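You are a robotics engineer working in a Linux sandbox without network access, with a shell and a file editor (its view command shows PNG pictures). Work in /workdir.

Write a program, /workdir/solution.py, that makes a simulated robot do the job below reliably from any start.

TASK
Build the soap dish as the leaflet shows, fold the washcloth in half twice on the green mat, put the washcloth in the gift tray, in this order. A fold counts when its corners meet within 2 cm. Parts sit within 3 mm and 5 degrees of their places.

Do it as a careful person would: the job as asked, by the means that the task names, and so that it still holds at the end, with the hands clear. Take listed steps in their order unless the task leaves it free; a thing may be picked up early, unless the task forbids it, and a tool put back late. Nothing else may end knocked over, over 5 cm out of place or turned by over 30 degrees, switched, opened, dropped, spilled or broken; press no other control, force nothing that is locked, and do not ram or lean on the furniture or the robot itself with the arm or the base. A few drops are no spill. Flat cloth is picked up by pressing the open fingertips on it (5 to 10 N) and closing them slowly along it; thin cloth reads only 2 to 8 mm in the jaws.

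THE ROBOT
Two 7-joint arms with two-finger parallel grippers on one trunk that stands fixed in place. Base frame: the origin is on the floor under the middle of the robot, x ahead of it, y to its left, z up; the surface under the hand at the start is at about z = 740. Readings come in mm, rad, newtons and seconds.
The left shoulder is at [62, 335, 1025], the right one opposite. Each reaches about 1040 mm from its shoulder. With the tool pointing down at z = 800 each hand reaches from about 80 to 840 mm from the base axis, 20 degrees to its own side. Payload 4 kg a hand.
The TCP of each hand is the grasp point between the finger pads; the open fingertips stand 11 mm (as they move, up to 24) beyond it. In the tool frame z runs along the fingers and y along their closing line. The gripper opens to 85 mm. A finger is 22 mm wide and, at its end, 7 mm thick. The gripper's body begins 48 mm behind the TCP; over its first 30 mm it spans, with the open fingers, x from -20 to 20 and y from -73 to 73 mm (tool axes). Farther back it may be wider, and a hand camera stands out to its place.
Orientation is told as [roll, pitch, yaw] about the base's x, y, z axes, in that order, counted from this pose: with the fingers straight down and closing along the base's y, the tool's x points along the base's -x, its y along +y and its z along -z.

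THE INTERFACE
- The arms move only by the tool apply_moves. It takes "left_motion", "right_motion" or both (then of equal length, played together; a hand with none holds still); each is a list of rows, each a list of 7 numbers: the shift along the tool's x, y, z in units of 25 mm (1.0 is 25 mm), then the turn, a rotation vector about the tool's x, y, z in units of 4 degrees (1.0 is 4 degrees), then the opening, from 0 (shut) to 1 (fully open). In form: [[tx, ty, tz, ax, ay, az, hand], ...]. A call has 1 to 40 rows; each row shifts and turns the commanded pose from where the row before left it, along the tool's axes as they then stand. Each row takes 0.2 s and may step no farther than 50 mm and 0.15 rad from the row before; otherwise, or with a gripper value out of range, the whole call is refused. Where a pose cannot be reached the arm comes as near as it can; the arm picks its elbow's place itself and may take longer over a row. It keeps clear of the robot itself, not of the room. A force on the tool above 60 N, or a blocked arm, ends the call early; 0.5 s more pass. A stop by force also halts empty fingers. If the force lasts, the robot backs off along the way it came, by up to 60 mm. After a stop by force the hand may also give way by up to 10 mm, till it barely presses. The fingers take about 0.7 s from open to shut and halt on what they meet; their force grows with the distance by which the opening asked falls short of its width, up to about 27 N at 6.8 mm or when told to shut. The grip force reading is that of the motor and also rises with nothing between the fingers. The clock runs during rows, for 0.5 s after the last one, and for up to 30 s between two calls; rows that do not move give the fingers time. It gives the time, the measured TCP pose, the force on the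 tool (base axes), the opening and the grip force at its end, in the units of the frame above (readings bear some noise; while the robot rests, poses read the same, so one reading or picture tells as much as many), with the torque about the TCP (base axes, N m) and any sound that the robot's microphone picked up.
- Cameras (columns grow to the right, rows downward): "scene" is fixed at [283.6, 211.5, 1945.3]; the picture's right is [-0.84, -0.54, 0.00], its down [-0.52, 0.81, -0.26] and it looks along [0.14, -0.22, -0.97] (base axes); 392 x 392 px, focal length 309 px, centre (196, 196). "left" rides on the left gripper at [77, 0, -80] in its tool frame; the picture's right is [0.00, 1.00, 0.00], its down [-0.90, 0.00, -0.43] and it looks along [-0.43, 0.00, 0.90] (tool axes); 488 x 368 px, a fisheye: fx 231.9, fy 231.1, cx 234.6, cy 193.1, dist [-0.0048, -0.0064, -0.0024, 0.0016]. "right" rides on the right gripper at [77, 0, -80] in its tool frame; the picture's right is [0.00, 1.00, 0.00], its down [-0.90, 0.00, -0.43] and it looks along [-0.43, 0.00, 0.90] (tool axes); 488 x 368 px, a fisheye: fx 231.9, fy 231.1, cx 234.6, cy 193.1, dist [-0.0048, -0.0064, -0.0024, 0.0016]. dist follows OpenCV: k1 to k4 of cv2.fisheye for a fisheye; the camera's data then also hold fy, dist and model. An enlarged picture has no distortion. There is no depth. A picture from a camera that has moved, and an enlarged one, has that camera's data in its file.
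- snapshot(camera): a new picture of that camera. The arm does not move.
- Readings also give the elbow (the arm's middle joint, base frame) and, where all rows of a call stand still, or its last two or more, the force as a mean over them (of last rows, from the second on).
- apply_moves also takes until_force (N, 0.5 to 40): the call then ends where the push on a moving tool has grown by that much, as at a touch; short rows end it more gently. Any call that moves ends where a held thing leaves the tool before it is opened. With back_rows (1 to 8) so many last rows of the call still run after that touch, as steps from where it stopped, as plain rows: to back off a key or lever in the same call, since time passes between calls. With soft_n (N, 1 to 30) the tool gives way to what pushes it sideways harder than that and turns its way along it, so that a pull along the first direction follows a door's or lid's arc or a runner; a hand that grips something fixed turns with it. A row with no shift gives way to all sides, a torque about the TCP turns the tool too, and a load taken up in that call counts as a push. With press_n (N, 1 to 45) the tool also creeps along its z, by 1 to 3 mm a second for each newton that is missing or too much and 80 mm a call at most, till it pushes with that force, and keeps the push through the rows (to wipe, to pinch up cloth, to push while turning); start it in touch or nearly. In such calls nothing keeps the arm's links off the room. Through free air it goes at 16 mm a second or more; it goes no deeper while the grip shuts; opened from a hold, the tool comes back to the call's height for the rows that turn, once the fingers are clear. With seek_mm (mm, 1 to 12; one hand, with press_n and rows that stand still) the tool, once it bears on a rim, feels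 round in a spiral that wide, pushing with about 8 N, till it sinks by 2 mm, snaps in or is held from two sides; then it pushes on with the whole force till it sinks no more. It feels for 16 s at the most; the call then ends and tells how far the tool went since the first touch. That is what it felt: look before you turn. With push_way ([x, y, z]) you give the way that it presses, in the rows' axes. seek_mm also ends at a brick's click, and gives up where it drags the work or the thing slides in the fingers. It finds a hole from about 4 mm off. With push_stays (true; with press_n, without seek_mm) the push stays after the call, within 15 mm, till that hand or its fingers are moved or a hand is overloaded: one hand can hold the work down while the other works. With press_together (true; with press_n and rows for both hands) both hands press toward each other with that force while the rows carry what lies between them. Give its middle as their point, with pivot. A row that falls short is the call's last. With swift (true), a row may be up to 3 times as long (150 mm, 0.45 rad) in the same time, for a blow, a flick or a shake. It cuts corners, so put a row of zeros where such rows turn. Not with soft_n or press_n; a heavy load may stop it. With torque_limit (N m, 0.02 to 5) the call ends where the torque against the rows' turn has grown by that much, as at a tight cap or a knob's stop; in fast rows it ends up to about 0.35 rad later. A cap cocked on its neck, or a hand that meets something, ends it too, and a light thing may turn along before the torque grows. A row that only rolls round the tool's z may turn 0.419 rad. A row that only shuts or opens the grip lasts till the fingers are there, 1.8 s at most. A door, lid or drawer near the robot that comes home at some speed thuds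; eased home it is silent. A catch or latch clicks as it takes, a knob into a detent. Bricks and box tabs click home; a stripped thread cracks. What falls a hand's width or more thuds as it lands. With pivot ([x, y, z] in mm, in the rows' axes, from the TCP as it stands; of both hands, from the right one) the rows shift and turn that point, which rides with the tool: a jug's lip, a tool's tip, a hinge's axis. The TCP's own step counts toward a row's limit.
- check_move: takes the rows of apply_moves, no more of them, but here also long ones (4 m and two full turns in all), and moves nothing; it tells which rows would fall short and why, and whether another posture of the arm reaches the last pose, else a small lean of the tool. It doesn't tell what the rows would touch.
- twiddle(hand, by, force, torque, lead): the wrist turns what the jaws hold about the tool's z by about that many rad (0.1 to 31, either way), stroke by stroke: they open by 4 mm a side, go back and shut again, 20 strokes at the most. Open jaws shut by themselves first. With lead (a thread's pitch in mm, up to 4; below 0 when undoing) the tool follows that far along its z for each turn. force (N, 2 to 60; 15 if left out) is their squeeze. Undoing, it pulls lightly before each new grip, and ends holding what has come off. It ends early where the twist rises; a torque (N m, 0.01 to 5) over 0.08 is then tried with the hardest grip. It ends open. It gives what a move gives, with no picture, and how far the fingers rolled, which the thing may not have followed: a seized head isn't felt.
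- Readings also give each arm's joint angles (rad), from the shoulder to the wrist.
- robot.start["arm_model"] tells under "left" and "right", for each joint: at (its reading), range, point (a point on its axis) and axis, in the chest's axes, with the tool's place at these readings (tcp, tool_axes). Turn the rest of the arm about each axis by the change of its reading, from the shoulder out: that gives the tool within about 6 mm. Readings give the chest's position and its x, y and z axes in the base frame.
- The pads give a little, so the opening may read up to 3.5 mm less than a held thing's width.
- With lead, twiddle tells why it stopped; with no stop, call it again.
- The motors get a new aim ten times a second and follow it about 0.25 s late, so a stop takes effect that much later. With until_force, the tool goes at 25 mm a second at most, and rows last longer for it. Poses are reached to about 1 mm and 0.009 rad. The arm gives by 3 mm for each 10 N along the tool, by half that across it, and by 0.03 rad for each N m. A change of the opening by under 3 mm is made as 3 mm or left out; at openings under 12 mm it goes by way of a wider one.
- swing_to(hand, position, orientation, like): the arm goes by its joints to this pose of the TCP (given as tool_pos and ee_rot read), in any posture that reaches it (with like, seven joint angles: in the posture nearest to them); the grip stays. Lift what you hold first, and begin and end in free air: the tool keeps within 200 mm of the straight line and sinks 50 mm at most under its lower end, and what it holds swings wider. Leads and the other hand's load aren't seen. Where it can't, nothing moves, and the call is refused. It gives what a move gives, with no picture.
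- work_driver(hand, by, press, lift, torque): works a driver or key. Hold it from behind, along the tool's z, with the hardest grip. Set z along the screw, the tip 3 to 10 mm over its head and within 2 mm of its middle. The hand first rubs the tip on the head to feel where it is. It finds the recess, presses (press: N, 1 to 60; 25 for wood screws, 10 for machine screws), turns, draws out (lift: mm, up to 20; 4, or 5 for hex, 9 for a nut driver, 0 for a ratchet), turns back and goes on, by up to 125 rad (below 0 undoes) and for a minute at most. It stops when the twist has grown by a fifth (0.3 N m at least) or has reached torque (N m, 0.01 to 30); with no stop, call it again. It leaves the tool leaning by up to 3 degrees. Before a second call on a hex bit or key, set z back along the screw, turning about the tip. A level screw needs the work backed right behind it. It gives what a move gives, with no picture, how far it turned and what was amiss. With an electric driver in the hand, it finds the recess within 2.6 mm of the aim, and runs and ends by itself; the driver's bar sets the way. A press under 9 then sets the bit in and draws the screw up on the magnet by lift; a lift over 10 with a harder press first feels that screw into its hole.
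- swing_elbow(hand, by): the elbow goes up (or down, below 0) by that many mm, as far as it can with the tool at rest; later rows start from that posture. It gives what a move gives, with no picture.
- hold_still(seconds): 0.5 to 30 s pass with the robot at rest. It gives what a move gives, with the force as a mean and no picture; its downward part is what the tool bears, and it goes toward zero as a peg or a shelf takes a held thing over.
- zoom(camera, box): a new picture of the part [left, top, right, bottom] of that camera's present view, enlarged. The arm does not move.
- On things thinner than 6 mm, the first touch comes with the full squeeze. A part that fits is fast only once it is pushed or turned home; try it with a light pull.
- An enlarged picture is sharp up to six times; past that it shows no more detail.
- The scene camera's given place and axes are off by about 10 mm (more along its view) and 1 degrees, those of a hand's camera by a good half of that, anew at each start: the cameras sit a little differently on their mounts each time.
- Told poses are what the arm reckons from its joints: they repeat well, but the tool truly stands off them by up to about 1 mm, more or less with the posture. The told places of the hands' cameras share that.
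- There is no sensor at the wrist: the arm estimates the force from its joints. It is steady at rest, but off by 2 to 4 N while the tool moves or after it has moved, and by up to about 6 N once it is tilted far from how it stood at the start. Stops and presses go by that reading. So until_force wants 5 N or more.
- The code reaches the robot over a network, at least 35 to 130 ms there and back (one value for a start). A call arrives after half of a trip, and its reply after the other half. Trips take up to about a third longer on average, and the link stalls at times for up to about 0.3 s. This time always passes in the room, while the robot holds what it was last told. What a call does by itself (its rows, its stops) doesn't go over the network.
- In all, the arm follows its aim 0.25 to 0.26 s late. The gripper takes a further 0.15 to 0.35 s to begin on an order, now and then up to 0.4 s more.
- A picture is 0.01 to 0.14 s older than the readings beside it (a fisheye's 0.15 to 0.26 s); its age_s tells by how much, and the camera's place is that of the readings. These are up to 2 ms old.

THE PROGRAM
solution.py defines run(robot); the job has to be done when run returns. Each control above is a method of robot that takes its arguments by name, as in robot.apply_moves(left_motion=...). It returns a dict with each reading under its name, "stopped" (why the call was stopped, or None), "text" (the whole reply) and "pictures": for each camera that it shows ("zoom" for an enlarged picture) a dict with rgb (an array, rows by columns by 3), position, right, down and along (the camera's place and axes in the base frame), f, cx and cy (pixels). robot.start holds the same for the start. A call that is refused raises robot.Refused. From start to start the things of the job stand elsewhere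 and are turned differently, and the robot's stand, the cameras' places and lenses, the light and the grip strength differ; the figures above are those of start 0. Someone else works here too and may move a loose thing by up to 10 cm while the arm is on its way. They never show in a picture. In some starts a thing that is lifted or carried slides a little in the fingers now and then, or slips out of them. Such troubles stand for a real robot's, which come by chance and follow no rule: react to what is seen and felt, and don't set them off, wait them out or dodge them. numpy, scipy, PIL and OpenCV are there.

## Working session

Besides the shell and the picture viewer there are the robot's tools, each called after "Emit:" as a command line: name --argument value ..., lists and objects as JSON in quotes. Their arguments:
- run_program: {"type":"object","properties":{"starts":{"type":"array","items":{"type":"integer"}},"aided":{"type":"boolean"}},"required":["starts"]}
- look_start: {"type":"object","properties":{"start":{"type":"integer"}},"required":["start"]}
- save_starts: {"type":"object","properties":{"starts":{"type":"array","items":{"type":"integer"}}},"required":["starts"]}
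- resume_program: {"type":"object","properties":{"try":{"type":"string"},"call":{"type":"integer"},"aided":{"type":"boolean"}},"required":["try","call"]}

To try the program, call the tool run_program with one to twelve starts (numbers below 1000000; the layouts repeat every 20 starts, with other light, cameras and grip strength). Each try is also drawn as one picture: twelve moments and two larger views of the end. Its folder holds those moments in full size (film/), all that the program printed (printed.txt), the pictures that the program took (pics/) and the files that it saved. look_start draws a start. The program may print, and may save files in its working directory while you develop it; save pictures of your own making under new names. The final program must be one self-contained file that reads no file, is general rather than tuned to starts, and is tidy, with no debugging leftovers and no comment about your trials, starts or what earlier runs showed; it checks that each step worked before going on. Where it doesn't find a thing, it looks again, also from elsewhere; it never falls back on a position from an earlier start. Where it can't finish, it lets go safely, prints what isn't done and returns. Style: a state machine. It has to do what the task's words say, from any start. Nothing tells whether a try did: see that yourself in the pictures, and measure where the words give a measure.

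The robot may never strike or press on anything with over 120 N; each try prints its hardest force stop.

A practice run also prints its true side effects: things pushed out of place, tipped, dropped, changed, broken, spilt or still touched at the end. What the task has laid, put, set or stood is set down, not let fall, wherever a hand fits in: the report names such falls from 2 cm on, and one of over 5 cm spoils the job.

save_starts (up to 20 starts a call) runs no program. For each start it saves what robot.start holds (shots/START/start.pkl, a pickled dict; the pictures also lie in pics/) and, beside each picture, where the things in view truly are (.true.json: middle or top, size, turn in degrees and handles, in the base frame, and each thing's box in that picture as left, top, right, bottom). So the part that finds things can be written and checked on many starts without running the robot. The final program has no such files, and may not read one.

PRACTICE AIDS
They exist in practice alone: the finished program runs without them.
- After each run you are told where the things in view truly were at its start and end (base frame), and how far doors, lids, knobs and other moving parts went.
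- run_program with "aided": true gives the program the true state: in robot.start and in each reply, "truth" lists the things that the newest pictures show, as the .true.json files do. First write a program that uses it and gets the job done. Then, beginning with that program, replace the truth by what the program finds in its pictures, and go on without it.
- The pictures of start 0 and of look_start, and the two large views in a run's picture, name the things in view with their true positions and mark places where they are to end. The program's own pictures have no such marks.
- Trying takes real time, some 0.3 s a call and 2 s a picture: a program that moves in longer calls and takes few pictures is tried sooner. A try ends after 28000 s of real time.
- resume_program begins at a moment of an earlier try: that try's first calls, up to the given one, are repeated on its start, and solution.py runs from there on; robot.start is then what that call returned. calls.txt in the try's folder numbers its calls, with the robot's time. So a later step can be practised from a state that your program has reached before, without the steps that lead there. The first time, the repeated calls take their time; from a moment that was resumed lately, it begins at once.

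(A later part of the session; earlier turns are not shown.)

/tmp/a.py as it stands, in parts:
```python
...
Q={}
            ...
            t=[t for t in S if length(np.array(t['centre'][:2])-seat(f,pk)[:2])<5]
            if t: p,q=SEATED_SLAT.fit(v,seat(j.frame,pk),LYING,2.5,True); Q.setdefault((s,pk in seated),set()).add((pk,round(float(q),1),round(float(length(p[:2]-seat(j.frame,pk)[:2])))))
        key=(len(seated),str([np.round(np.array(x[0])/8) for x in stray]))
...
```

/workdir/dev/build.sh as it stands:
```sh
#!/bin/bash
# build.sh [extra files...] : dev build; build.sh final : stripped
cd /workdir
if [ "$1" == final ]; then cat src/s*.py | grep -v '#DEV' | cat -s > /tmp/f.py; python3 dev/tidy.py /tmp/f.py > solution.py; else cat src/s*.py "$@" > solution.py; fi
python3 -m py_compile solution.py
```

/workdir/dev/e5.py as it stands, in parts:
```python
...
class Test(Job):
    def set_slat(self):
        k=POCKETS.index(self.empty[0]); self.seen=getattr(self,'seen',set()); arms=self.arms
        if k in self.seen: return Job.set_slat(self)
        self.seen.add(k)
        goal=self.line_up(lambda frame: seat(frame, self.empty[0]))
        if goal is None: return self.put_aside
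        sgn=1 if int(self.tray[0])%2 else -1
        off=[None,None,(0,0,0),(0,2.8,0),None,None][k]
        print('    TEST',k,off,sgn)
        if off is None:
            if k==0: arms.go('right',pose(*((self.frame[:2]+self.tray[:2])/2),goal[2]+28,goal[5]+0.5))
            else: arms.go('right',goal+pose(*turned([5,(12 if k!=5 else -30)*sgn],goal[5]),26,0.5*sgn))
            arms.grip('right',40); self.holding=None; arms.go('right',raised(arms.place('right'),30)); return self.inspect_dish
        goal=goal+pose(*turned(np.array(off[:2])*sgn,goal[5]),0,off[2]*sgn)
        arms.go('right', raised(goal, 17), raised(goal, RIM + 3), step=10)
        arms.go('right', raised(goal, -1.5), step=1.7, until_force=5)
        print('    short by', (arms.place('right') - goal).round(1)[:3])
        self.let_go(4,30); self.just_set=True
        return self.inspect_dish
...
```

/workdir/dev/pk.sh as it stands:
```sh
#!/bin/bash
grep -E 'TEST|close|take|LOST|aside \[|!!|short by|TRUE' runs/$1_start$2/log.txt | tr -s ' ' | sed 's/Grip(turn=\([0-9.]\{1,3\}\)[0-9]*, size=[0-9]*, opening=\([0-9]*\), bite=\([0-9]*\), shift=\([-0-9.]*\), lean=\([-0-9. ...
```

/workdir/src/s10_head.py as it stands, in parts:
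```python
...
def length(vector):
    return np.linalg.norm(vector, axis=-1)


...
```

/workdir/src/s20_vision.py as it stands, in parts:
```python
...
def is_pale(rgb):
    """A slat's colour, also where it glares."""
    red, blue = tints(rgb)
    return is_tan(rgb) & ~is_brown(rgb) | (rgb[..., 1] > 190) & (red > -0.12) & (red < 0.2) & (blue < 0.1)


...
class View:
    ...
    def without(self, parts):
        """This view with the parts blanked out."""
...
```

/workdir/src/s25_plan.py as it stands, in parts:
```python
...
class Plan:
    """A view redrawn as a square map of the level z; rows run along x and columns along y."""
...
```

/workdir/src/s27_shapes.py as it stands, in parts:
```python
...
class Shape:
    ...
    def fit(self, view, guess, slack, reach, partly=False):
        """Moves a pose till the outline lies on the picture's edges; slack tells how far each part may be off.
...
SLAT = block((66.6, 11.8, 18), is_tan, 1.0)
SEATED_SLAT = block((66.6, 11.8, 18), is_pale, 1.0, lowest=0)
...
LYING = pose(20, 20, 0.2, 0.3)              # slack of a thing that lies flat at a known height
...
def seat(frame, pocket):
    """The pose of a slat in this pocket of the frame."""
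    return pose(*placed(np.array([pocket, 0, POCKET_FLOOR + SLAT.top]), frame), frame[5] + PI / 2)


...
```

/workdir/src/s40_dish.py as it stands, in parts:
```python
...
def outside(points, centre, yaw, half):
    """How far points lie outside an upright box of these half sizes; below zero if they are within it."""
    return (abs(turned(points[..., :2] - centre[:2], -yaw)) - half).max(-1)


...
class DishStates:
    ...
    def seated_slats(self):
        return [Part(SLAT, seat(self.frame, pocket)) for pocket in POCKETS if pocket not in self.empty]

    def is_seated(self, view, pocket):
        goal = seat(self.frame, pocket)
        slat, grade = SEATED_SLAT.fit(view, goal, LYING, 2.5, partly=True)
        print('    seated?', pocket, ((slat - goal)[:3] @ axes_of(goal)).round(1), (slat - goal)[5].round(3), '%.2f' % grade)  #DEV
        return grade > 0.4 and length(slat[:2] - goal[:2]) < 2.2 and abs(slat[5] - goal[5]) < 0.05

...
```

```bash
cd /workdir; python3 - <<'E'
p='src/s40_dish.py'; s=open(p).read()
s=s.replace('''        goal = seat(self.frame, pocket)
        slat, grade = SEATED_SLAT.fit(view, goal, LYING, 2.5, partly=True)
''','''        """Tells whether a slat fills its outline in this pocket and doesn't stand out of it."""
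        goal = seat(self.frame, pocket)
        slat, grade = SEATED_SLAT.fit(view, goal, LYING, 2.5, partly=True)
        plan = Plan(view.without([(SLAT, goal)]), goal, 30, goal[2] + 4, 0.5)
        beside = is_pale(plan.rgb)[outside(plan.xy, goal, goal[5], [16, 14]) < 0].mean()
''')
s=s.replace("'%.2f' % grade)  #DEV\n        return grade > 0.4 and length(slat[:2] - goal[:2]) < 2.2 and abs(slat[5] - goal[5]) < 0.05","'%.2f %.2f' % (grade, beside))  #DEV\n        return grade > 0.5 and beside < 0.05 and length(slat[:2] - goal[:2]) < 2.2 and abs(slat[5] - goal[5]) < 0.05")
open(p,'w').write(s)
s=open('/tmp/a.py').read()
s=s.replace("p,q=SEATED_SLAT.fit(v,seat(j.frame,pk),LYING,2.5,True); Q.setdefault((s,pk in seated),set()).add((pk,round(float(q),1),round(float(length(p[:2]-seat(j.frame,pk)[:2])))))",
"""goal=seat(j.frame,pk); plan = Plan(v.without(j.seated_slats()+[(SLAT, goal)]), goal, 30, goal[2] + 4, 0.5); Q.setdefault((s,pk in seated),set()).add(round(float(is_pale(plan.rgb)[outside(plan.xy, goal, goal[5], [16, 14]) < 0].mean()),2))""")
open('/tmp/a.py','w').write(s)
E
python3 /tmp/a.py | grep '^(' | cut -c1-260;  dev/build.sh dev/hook.py dev/e5.py
```

```text
(2, False) [0.0, 0.09]
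(2, True) [0.0, 0.03]
(5, False) [0.05, 0.06]
(5, True) [0.0, 0.01, 0.02, 0.03, 0.05, 0.06, 0.07, 0.08, 0.09, 0.11]
(7, False) [0.0, 0.05, 0.06]
(7, True) [0.0, 0.01, 0.02, 0.04]
(8, False) [0.03, 0.04, 0.05]
(8, True) [0.0, 0.02, 0.03, 0.04, 0.07]
(9, False) [0.02, 0.03, 0.04, 0.05, 0.09]
(9, True) [0.0, 0.01]
```

```bash
cd /workdir; python3 - <<'E'
p='src/s40_dish.py'; s=open(p).read()
s=s.replace('''        """Tells whether a slat fills its outline in this pocket and doesn't stand out of it."""
''','').replace('''        plan = Plan(view.without([(SLAT, goal)]), goal, 30, goal[2] + 4, 0.5)
        beside = is_pale(plan.rgb)[outside(plan.xy, goal, goal[5], [16, 14]) < 0].mean()
''','').replace("'%.2f %.2f' % (grade, beside))","'%.2f' % grade)").replace("and beside < 0.05 ","")
open(p,'w').write(s)
p='dev/e5.py'; s=open(p).read()
s=s.replace("self.just_set=True","self.just_set=(k!=3)")
open(p,'w').write(s)
E
cat >> dev/hook.py <<'E'
E
sed -i "s/| sed 's\/| close/| sed 's\/| lump\/\\\\nlump\/g; s\/| close/; s/'TEST|close/'TEST|lump \\\\[|soap \\\\[|close/" dev/pk.sh; dev/build.sh dev/hook.py dev/e5.py
```

```text
(no output)
```

Emit:
run_program --starts '[2,5,9,7]' --aided true

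```text
start 2: the program ran to its end; ended at 731 s after 462 calls; force stops 0; side effects: none; picture: runs/017_start2/film.png
truly, at the start (base frame, mm): soap dish frame middle [411.0, -317.0, 748.0], turned -86.0 degrees; wooden slat middle [729.0, -369.0, 754.0], turned 88.0 degrees; wooden slat middle [691.0, -368.0, 754.0], turned 88.0 degrees; wooden slat middle [653.0, -366.0, 754.0], turned 88.0 degrees; wooden slat middle [615.0, -365.0, 754.0], turned 88.0 degrees; wooden slat middle [577.0, -364.0, 754.0], turned 88.0 degrees; wooden slat middle [539.0, -363.0, 754.0], turned 88.0 degrees; violet soap bar middle [631.0, -459.0, 757.0], turned 178.0 degrees; washcloth middle [625.0, 111.0, 760.0], its own corners [[663.0, 51.0, 743.0], [581.0, 118.0, 743.0], [564.0, 231.0, 749.0], [749.0, 118.0, 745.0]], 41% lying open; green mat top [734.0, -180.0, 740.0], turned 90.0 degrees; gift tray top [632.0, -412.0, 745.0], turned 178.0 degrees; gift tray middle [632.0, -412.0, 752.0], turned 178.0 degrees; wing nut middle [661.0, -750.0, 758.0], turned -180.0 degrees
truly, at the end (base frame, mm): soap dish frame middle [421.0, -320.0, 748.0], turned -82.0 degrees; wooden slat middle [426.0, -359.0, 759.0], turned -172.0 degrees; wooden slat middle [412.0, -256.0, 759.0], turned -172.0 degrees; wooden slat middle [419.0, -308.0, 759.0], turned -172.0 degrees; wooden slat middle [415.0, -282.0, 759.0], turned -172.0 degrees; wooden slat middle [423.0, -333.0, 759.0], turned 8.0 degrees; wooden slat middle [430.0, -385.0, 759.0], turned -172.0 degrees; violet soap bar middle [421.0, -322.0, 780.0], turned 98.0 degrees; washcloth middle [625.0, 111.0, 760.0], its own corners [[663.0, 51.0, 743.0], [581.0, 118.0, 743.0], [564.0, 231.0, 749.0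], [749.0, 118.0, 745.0]], 41% lying open; green mat top [734.0, -180.0, 740.0], turned 90.0 degrees; gift tray top [632.0, -412.0, 745.0], turned 178.0 degrees; gift tray middle [632.0, -412.0, 752.0], turned 178.0 degrees
NOT done: fold the washcloth twice
NOT done: put the washcloth in the tray
RESULT [(2, 0, 40, 0, 0), (13, 0, 19, 180, 0), (66, 0, 19, 180, 0)] 7 {'inspect_d': 32, 'find_part': 18, 'pick_part': 20, 'set_slat': 11, 'grab_lump': 14, 'put_aside': 10, 'inspect_s': 2}

start 5: the program ran to its end; ended at 820 s after 564 calls; force stops 0; side effects: none; picture: runs/017_start5/film.png
truly, at the start (base frame, mm): soap dish frame middle [434.0, -139.0, 748.0], turned -86.0 degrees; wooden slat middle [681.0, -356.0, 754.0], turned -11.0 degrees; wooden slat middle [688.0, -318.0, 754.0], turned -11.0 degrees; wooden slat middle [695.0, -281.0, 754.0], turned -11.0 degrees; wooden slat middle [702.0, -243.0, 754.0], turned -11.0 degrees; wooden slat middle [709.0, -206.0, 754.0], turned -11.0 degrees; wooden slat middle [716.0, -169.0, 754.0], turned -11.0 degrees; violet soap bar middle [607.0, -245.0, 757.0], turned 79.0 degrees; washcloth middle [510.0, 292.0, 759.0], its own corners [[559.0, 237.0, 743.0], [463.0, 286.0, 743.0], [425.0, 389.0, 750.0], [633.0, 325.0, 745.0]], 43% lying open; green mat top [734.0, -30.0, 740.0], turned 90.0 degrees; gift tray top [654.0, -254.0, 745.0], turned 79.0 degrees; gift tray middle [654.0, -254.0, 752.0], turned 79.0 degrees
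truly, at the end (base frame, mm): soap dish frame middle [457.0, -144.0, 748.0], turned -88.0 degrees; wooden slat middle [456.0, -79.0, 759.0], turned 2.0 degrees; wooden slat middle [457.0, -157.0, 759.0], turned 2.0 degrees; wooden slat middle [457.0, -131.0, 759.0], turned 2.0 degrees; wooden slat middle [457.0, -105.0, 759.0], turned -178.0 degrees; wooden slat middle [458.0, -183.0, 759.0], turned 2.0 degrees; wooden slat middle [459.0, -209.0, 759.0], turned 2.0 degrees; violet soap bar middle [458.0, -143.0, 780.0], turned 92.0 degrees; washcloth middle [510.0, 292.0, 759.0], its own corners [[559.0, 237.0, 743.0], [463.0, 286.0, 743.0], [425.0, 389.0, 750.0], [633.0, 325.0, 745.0]], 43% lying open; green mat top [734.0, -30.0, 740.0], turned 90.0 degrees; gift tray top [654.0, -254.0, 745.0], turned 79.0 degrees; gift tray middle [654.0, -254.0, 752.0], turned 79.0 degrees
Stopped: too many tries at inspect dish
NOT done: build the soap dish
NOT done: fold the washcloth twice
NOT done: put the washcloth in the tray
RESULT [(-65, 1, 19, 180, 0), (-1, 1, 40, 0, 0)] 7 {'inspect_d': 41, 'find_part': 15, 'pick_part': 21, 'set_slat': 11, 'grab_lump': 19, 'put_aside': 8, 'inspect_s': 7, 'set_soap': 7}

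start 9: the program ran to its end; ended at 1026 s after 638 calls; force stops 0; side effects: none; picture: runs/017_start9/film.png
truly, at the start (base frame, mm): soap dish frame middle [384.0, -295.0, 748.0], turned -105.0 degrees; wooden slat middle [542.0, -210.0, 754.0], turned -179.0 degrees; wooden slat middle [542.0, -248.0, 754.0], turned -179.0 degrees; wooden slat middle [543.0, -286.0, 754.0], turned -179.0 degrees; wooden slat middle [544.0, -324.0, 754.0], turned -179.0 degrees; wooden slat middle [544.0, -362.0, 754.0], turned -179.0 degrees; wooden slat middle [545.0, -400.0, 754.0], turned -179.0 degrees; violet soap bar middle [636.0, -304.0, 757.0], turned -89.0 degrees; washcloth middle [515.0, 217.0, 761.0], its own corners [[556.0, 159.0, 743.0], [473.0, 228.0, 743.0], [458.0, 340.0, 750.0], [638.0, 212.0, 745.0]], 40% lying open; green mat top [684.0, -80.0, 740.0], turned 90.0 degrees; gift tray top [589.0, -304.0, 745.0], turned -89.0 degrees; gift tray middle [589.0, -304.0, 752.0], turned -89.0 degrees; wing nut middle [611.0, -650.0, 758.0], turned -180.0 degrees; leaflet middle [831.0, -76.0, 873.0], turned -93.0 degrees; wing nut middle [611.0, -700.0, 758.0], turned -180.0 degrees; short wall middle [759.0, -650.0, 773.0], turned -180.0 degrees
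truly, at the end (base frame, mm): soap dish frame middle [330.0, -294.0, 748.0], turned -104.0 degrees; wooden slat middle [315.0, -357.0, 759.0], turned 166.0 degrees; wooden slat middle [551.0, -275.0, 754.0], turned -89.0 degrees; wooden slat middle [328.0, -306.0, 759.0], turned 166.0 degrees; wooden slat middle [333.0, -281.0, 759.0], turned 166.0 degrees; wooden slat middle [321.0, -332.0, 759.0], turned 166.0 degrees; wooden slat middle [529.0, -308.0, 751.0], turned -104.0 degrees; violet soap bar middle [638.0, -303.0, 757.0], turned -89.0 degrees; washcloth middle [515.0, 217.0, 761.0], its own corners [[556.0, 159.0, 743.0], [473.0, 228.0, 743.0], [458.0, 340.0, 750.0], [638.0, 212.0, 745.0]], 40% lying open; green mat top [684.0, -80.0, 740.0], turned 90.0 degrees; gift tray top [591.0, -304.0, 745.0], turned -89.0 degrees; gift tray middle [591.0, -304.0, 752.0], turned -89.0 degrees
Stopped: too many tries at pick part
NOT done: build the soap dish
NOT done: fold the washcloth twice
NOT done: put the washcloth in the tray
RESULT [(-72, 210, 14, 0, 15), (-66, 301, 17, 0, 15), (-35, 196, 11, 90, 0)] 7 {'inspect_d': 20, 'find_part': 38, 'pick_part': 41, 'set_slat': 8, 'grab_lump': 27, 'put_aside': 8}

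start 7: the program ran to its end; ended at 687 s after 435 calls; force stops 0; side effects: none; picture: runs/017_start7/film.png
truly, at the start (base frame, mm): soap dish frame middle [381.0, -215.0, 748.0], turned 58.0 degrees; wooden slat middle [648.0, -299.0, 754.0], turned -4.0 degrees; wooden slat middle [650.0, -261.0, 754.0], turned -4.0 degrees; wooden slat middle [653.0, -223.0, 754.0], turned -4.0 degrees; wooden slat middle [656.0, -185.0, 754.0], turned -4.0 degrees; wooden slat middle [659.0, -147.0, 754.0], turned -4.0 degrees; wooden slat middle [661.0, -109.0, 754.0], turned -4.0 degrees; violet soap bar middle [562.0, -197.0, 757.0], turned 86.0 degrees; washcloth middle [552.0, 328.0, 760.0], its own corners [[601.0, 277.0, 743.0], [506.0, 330.0, 743.0], [472.0, 438.0, 748.0], [681.0, 342.0, 745.0]], 41% lying open; green mat top [684.0, 20.0, 740.0], turned 90.0 degrees; gift tray top [609.0, -201.0, 745.0], turned 86.0 degrees; gift tray middle [609.0, -201.0, 752.0], turned 86.0 degrees
truly, at the end (base frame, mm): soap dish frame middle [378.0, -218.0, 748.0], turned 58.0 degrees; wooden slat middle [344.0, -273.0, 759.0], turned -32.0 degrees; wooden slat middle [357.0, -251.0, 759.0], turned -32.0 degrees; wooden slat middle [398.0, -185.0, 759.0], turned -32.0 degrees; wooden slat middle [385.0, -207.0, 759.0], turned -32.0 degrees; wooden slat middle [372.0, -229.0, 759.0], turned -32.0 degrees; wooden slat middle [413.0, -164.0, 759.0], turned -32.0 degrees; violet soap bar middle [379.0, -217.0, 780.0], turned 57.0 degrees; washcloth middle [552.0, 328.0, 760.0], its own corners [[601.0, 277.0, 743.0], [506.0, 330.0, 743.0], [472.0, 438.0, 748.0], [681.0, 342.0, 745.0]], 41% lying open; green mat top [684.0, 20.0, 740.0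], turned 90.0 degrees; gift tray top [609.0, -201.0, 745.0], turned 86.0 degrees; gift tray middle [609.0, -201.0, 752.0], turned 86.0 degrees
NOT done: fold the washcloth twice
NOT done: put the washcloth in the tray
RESULT [(1, 0, 40, 0, -1), (39, 1, 19, 180, 0), (64, -1, 19, 180, 0)] 7 {'inspect_d': 28, 'find_part': 22, 'pick_part': 23, 'set_slat': 11, 'grab_lump': 11, 'put_aside': 10, 'inspect_s': 2}
```

```bash
cd /workdir; ls; ls src dev runs | head -150; wc -l src/*
```

```text
__pycache__
dev
pics
runs
shots
solution.py
src
start0
v
dev:
base.py
blank.png
build.sh
colstat.py
e1.py
e2.py
e3.py
e4.py
e5.py
fitframe.py
fitframe2.py
fitframe3.py
grid1.py
hook.py
lg.sh
m.sh
mont.py
off.py
pk.py
pk.sh
t1.py
t2.py
t3.py
t4.py

runs:
002_start0
003_start0
004_start0
005_start0
006_start0
006_start10
006_start11
006_start4
007_start0
007_start10
007_start11
007_start4
008_start0
009_start0
009_start1
009_start2
009_start3
009_start4
009_start5
009_start6
009_start7
010_start0
010_start1
010_start2
010_start3
010_start4
010_start5
010_start6
010_start7
011_start0
011_start1
011_start10
011_start2
011_start3
011_start4
012_start0
012_start1
012_start10
012_start4
013_start0
013_start10
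013_start2
013_start4
014_start0
014_start1
014_start10
014_start2
014_start3
014_start4
014_start5
014_start6
014_start7
014_start8
015_start2
015_start5
015_start8
015_start9
016_start2
016_start5
016_start7
016_start8
016_start9
017_start2
017_start5
017_start7
017_start9

src:
s10_head.py
s15_world.py
s20_vision.py
s25_plan.py
s27_shapes.py
s30_arms.py
s40_dish.py
s60_cloth.py
s90_job.py
   72 src/s10_head.py
   26 src/s15_world.py
  123 src/s20_vision.py
   89 src/s25_plan.py
  179 src/s27_shapes.py
  118 src/s30_arms.py
  363 src/s40_dish.py
    4 src/s60_cloth.py
   64 src/s90_job.py
 1038 total
```

```bash
cd /workdir; cat src/s10_head.py src/s15_world.py src/s20_vision.py src/s25_plan.py
```

```text
"""Builds the soap dish, folds the washcloth in half twice and lays it in the gift tray.

Lengths are mm and angles rad, in the robot's base frame.
A pose is [x, y, z, roll, pitch, yaw].
"""
import copy
import itertools
import math
from collections import namedtuple

import cv2
import numpy as np
from scipy import ndimage
from scipy.optimize import least_squares
from scipy.spatial.transform import Rotation

PI = math.pi


# ---------------------------------------------------------------- geometry

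def pose(x, y, z, yaw=0.0, pitch=0.0, roll=0.0):
    return np.array([x, y, z, roll, pitch, yaw], float)


def raised(place, height):
    return place + pose(0, 0, height)


def axes_of(place):
    """The axes of a thing at this pose, as columns."""
    return Rotation.from_euler('xyz', place[3:]).as_matrix()


def tool_axes(place):
    """The axes of a tool at this pose, as columns."""
    return axes_of(place) * [-1, 1, -1]


def unit(angle):
    return np.array([math.cos(angle), math.sin(angle)])


def heading(vector):
    return math.atan2(vector[1], vector[0])


def wrap(angle, period=2 * PI):
    return (angle + period / 2) % period - period / 2


def turned(vector, angle):
    c, s = unit(angle)
    return np.asarray(vector) @ np.array([[c, s], [-s, c]])


def length(vector):
    return np.linalg.norm(vector, axis=-1)


def placed(points, place):
    """Points given in a thing's own axes, in the base frame."""
    return points @ axes_of(place).T + place[:3]


def follow(place, start, end):
    """Where a pose goes that is fixed to a thing which moves from start to end."""
    turn = axes_of(end) @ axes_of(start).T
    roll, pitch, yaw = Rotation.from_matrix(turn @ axes_of(place)).as_euler('xyz')
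    rough = place[5] + end[5] - start[5]
    return pose(*(end[:3] + turn @ (place[:3] - start[:3])), rough + wrap(yaw - rough), pitch, roll)


# ---------------------------------------------------------------- the robot and the table

HANDS = ('left', 'right')
SIDE = {'left': 1, 'right': -1}
SHOULDER = {hand: np.array([62.0, 335.0 * SIDE[hand], 1025.0]) for hand in HANDS}
ARM_FOLDED = 250.0              # shoulder to wrist, at the least
ARM_REACH = 712.0               # ... and at the most
HAND_LENGTH = 310.0             # wrist to TCP
FULL_WIDTH = 85.0
CAMERA = np.array([77.0, 0.0, -80.0])
CAMERA_AXES = np.array([[0.0, 1.0, 0.0], [-0.902, 0.0, -0.431], [-0.431, 0.0, 0.902]]).T

MAT = 740.0
MAT_TINT = (-0.36, -0.13)
MAT_GRID = np.array([48.67, 50.53])


def tip_depth(width):
    """How far the fingertips stand beyond the TCP at this opening."""
    return 24.0 - 13.0 * (width / FULL_WIDTH) ** 2.5


class Trouble(Exception):
    """The job can't go on."""


# ---------------------------------------------------------------- pictures

def tints(rgb):
    """Redness and blueness against green; neither changes in shade."""
    logs = np.log(np.asarray(rgb, np.float32) + 3)
    return logs[..., 0] - logs[..., 1], logs[..., 2] - logs[..., 1]


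def is_green(rgb):
    red, blue = tints(rgb)
    return (red < -0.15) & (blue < 0.1)


def is_brown(rgb):
    """The frame's colour, also where it is so bright that its red is clipped."""
    red, blue = tints(rgb)
    return (red > np.where(rgb[..., 0] > 200, 0.2, 0.26)) & (blue < -0.15)


def is_tan(rgb):
    red, blue = tints(rgb)
    return (red > -0.02) & (red < 0.28) & (red - blue > 0.26) & (blue < -0.15) & (rgb[..., 1] > 30)


def is_violet(rgb):
    red, blue = tints(rgb)
    return (red > 0.08) & (blue > 0.2)


def is_pink(rgb):
    red, blue = tints(rgb)
    return (red > 0.12) & (blue > -0.13) & (blue < 0.7 * red) & (rgb[..., 0] > 40)


def is_white(rgb):
    red, blue = tints(rgb)
    return (red > -0.12) & (red < 0.13) & (abs(blue + 0.04) < 0.14) & (rgb[..., 1] > 60)


def is_pale(rgb):
    """A slat's colour, also where it glares."""
    red, blue = tints(rgb)
    return is_tan(rgb) & ~is_brown(rgb) | (rgb[..., 1] > 190) & (red > -0.12) & (red < 0.2) & (blue < 0.1)


def is_part(rgb):
    return is_pale(rgb) | is_violet(rgb)


def is_goods(rgb):
    return is_tan(rgb) | is_violet(rgb) | is_pink(rgb)


def is_nothing(rgb):
    return np.zeros(rgb.shape[:-1], bool)


def rays_meet(boxes, eye, points):
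    """Which rays from the eye through the points meet any of the boxes."""
    rays = (points - eye)[:, None, :]
    rays = np.where(abs(rays) < 1e-9, 1e-9, rays)
    first, second = (boxes[:, 0] - eye) / rays, (boxes[:, 1] - eye) / rays
    enter, leave = np.minimum(first, second).max(2), np.maximum(first, second).min(2)
    return ((enter < leave) & (leave > 0)).any(1)


class View:
    """An enlarged picture with its camera and the gripper before it.

    mount is the camera's true shift and turn from its told place; gains undo its colour cast.
    """

    def __init__(self, picture, mount, gains, tool, width):
        self.tool, self.width = tool, width
        self.rgb = cv2.GaussianBlur(picture['rgb'].astype(np.float32), (0, 0), 0.6) * gains
        self.focal = picture['f']
        self.centre = np.array([picture['cx'], picture['cy']]) - 0.5
        self.told_eye = np.array(picture['position'], float)
        self.told_axes = np.column_stack([picture['right'], picture['down'], picture['along']])
        self.remount(mount)

    def remount(self, mount):
        self.eye = self.told_eye + self.told_axes @ mount[:3]
        self.axes = self.told_axes @ Rotation.from_rotvec(mount[3:]).as_matrix()

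    def project(self, points):
        local = (points - self.eye) @ self.axes
        return self.centre + self.focal * local[..., :2] / np.maximum(local[..., 2:], 1.0)

    def shows(self, points):
        """Which points lie within the picture."""
        pixels = self.project(points)
        return ((pixels > 4) & (pixels < np.array(self.rgb.shape[1::-1]) - 5)).all(-1)

    def on_level(self, pixels, z):
        """Where the rays through these pixels meet the level z."""
        rays = np.column_stack([(pixels - self.centre) / self.focal, np.ones(len(pixels))]) @ self.axes.T
        return self.eye + rays * (z - self.eye[2]) / rays[:, 2:]

    def behind_fingers(self, points):
        """Which points the camera's own gripper hides."""
        axes, inner, tip = tool_axes(self.tool), self.width / 2 - 0.3, tip_depth(self.width) + 2
        boxes = [[[-12.5, side * inner, -100], [12.5, side * (inner + 14), tip]] for side in (-1, 1)]
        boxes += [[[-20, side * (inner + 2), -100], [20, side * 80, tip - 35]] for side in (-1, 1)]
        boxes.append([[-40, -40, -150], [22, 40, -46]])
        return rays_meet(np.sort(boxes, axis=1), (self.eye - self.tool[:3]) @ axes, (points - self.tool[:3]) @ axes)

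    def without(self, parts):
        """This view with the parts blanked out."""
        hidden = np.zeros(self.rgb.shape[:2], np.uint8)
        for shape, place in parts:
            corners = placed(shape.points + 1.5 * np.sign(shape.points), place)
            cv2.fillConvexPoly(hidden, cv2.convexHull(self.project(corners).round().astype(np.int32)), 1)
        view = copy.copy(self)
        view.rgb = np.where(hidden[..., None], np.float32('nan'), self.rgb)
        return view

    def colours(self, pixels):
        """The colours at these pixels; black outside the picture."""
        grid = pixels.astype(np.float32)
        return cv2.remap(self.rgb, grid[..., 0], grid[..., 1], cv2.INTER_LINEAR)


# ---------------------------------------------------------------- plans: pictures seen from straight above

class Plan:
    """A view redrawn as a square map of the level z; rows run along x and columns along y."""

    def __init__(self, view, centre, half, z, grain=1.0):
        self.grain = grain
        self.origin = np.asarray(centre[:2], float) - half
        steps = np.arange(round(2 * half / grain)) * grain
        self.xy = self.origin + np.stack(np.meshgrid(steps, steps, indexing='ij'), -1)
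        self.pixels = view.project(np.dstack([self.xy, np.full(self.xy.shape[:2], z)]))
        self.rgb = view.colours(self.pixels)
        self.seen = np.pad(self.rgb[1:-1, 1:-1].any(2), 1)

    def disc(self, radius):
        size = 2 * round(radius / self.grain) + 1
        return cv2.getStructuringElement(cv2.MORPH_ELLIPSE, (size, size))

    def grown(self, mask, by):
        change = cv2.dilate if by > 0 else cv2.erode
        return change(mask.astype(np.uint8), self.disc(abs(by))) > 0

    def patches(self, mask):
        """The connected patches of a mask, the largest first."""
        labels, count = ndimage.label(mask)
        return sorted((labels == label + 1 for label in range(count)), key=np.sum, reverse=True)


def tight_box(points):
    """The middle, the direction of the long sides, the length and the width of the least box round points."""
    middle, size, degrees = cv2.minAreaRect(points.astype(np.float32))
    return np.array(middle), math.radians(degrees) + PI / 2 * (size[0] < size[1]), max(size), min(size)


def near_edge(view):
    """Where the mat begins along x."""
    plan = Plan(view, view.eye, 320, MAT, 2.0)
    return plan.xy[plan.grown(is_green(plan.rgb), -4).sum(1) > 20, 0, 0].min() - 4


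def grid_marks(view):
    """Pixels that lie on the mat's printed lines, and for each the axis that its line crosses."""
    plan = Plan(view, view.eye, 0.75 * (view.eye[2] - MAT), MAT, 0.5)
    bare = plan.grown(plan.grown(is_green(cv2.blur(plan.rgb, (5, 5))), 1), -7)
    shade = np.log(plan.rgb.sum(2) + 10)
    pixels, axes = [], []
    for axis in range(2):
        ridge = -ndimage.gaussian_filter1d(ndimage.uniform_filter1d(shade, 50, 1 - axis), 2.0, axis, order=2)
        ridge *= ndimage.minimum_filter1d(bare, 50, 1 - axis)
        if not ridge.any():
            continue
        peaks = (ridge == ndimage.maximum_filter1d(ridge, 61, axis)) & (ridge > 2.5 * ridge[ridge != 0].std())
        peaks &= np.indices(peaks.shape)[1 - axis] % 30 == 0
        pixels.extend(plan.pixels[peaks])
        axes.extend([axis] * peaks.sum())
    return np.reshape(pixels, (-1, 2)), np.array(axes, int)


def fit_mount(views):
    """Finds how a camera sits on its hand from views of the mat's grid. Gives None if they don't tell."""
    marks = [grid_marks(view) for view in views]
    if min(np.bincount(axes, minlength=2).min() for _, axes in marks) < 8:
        return None

    def offsets(mount, origin):
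        found = []
        for view, (pixels, axes) in zip(views, marks):
            view.remount(mount)
            across = view.on_level(pixels, MAT)[np.arange(len(axes)), axes]
            found.append(wrap(across - origin[axes], MAT_GRID[axes]))
        return np.concatenate(found)

    axes = np.concatenate([axes for _, axes in marks])
    phases = np.exp(2j * PI * offsets(np.zeros(6), np.zeros(2)) / MAT_GRID[axes])
    origin = [np.angle(phases[axes == axis].sum()) / (2 * PI) * MAT_GRID[axis] for axis in range(2)]
    guess = np.r_[np.zeros(6), origin]
    for tolerance in (6.0, 2.0, 0.6):
        guess = least_squares(lambda x: np.r_[offsets(x[:6], x[6:]), x[:3] / 30, x[3:6] * 20], guess,
                              loss='cauchy', f_scale=tolerance, x_scale=[1, 1, 1, 0.005, 0.005, 0.005, 1, 1]).x
    print('mount', guess[:3].round(2), np.degrees(guess[3:6]).round(2), len(axes), np.median(abs(offsets(guess[:6], guess[6:]))).round(2))  #DEV
    return guess[:6] if np.median(abs(offsets(guess[:6], guess[6:]))) < 1.0 else None


def fit_gains(views):
    """The factors on red, green and blue that give the mat its plain colour."""
    red, blue = np.median(tints(np.concatenate([view.rgb[is_green(view.rgb)] for view in views])), axis=1)
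    return np.exp([MAT_TINT[0] - red, 0, MAT_TINT[1] - blue]).astype(np.float32)
```

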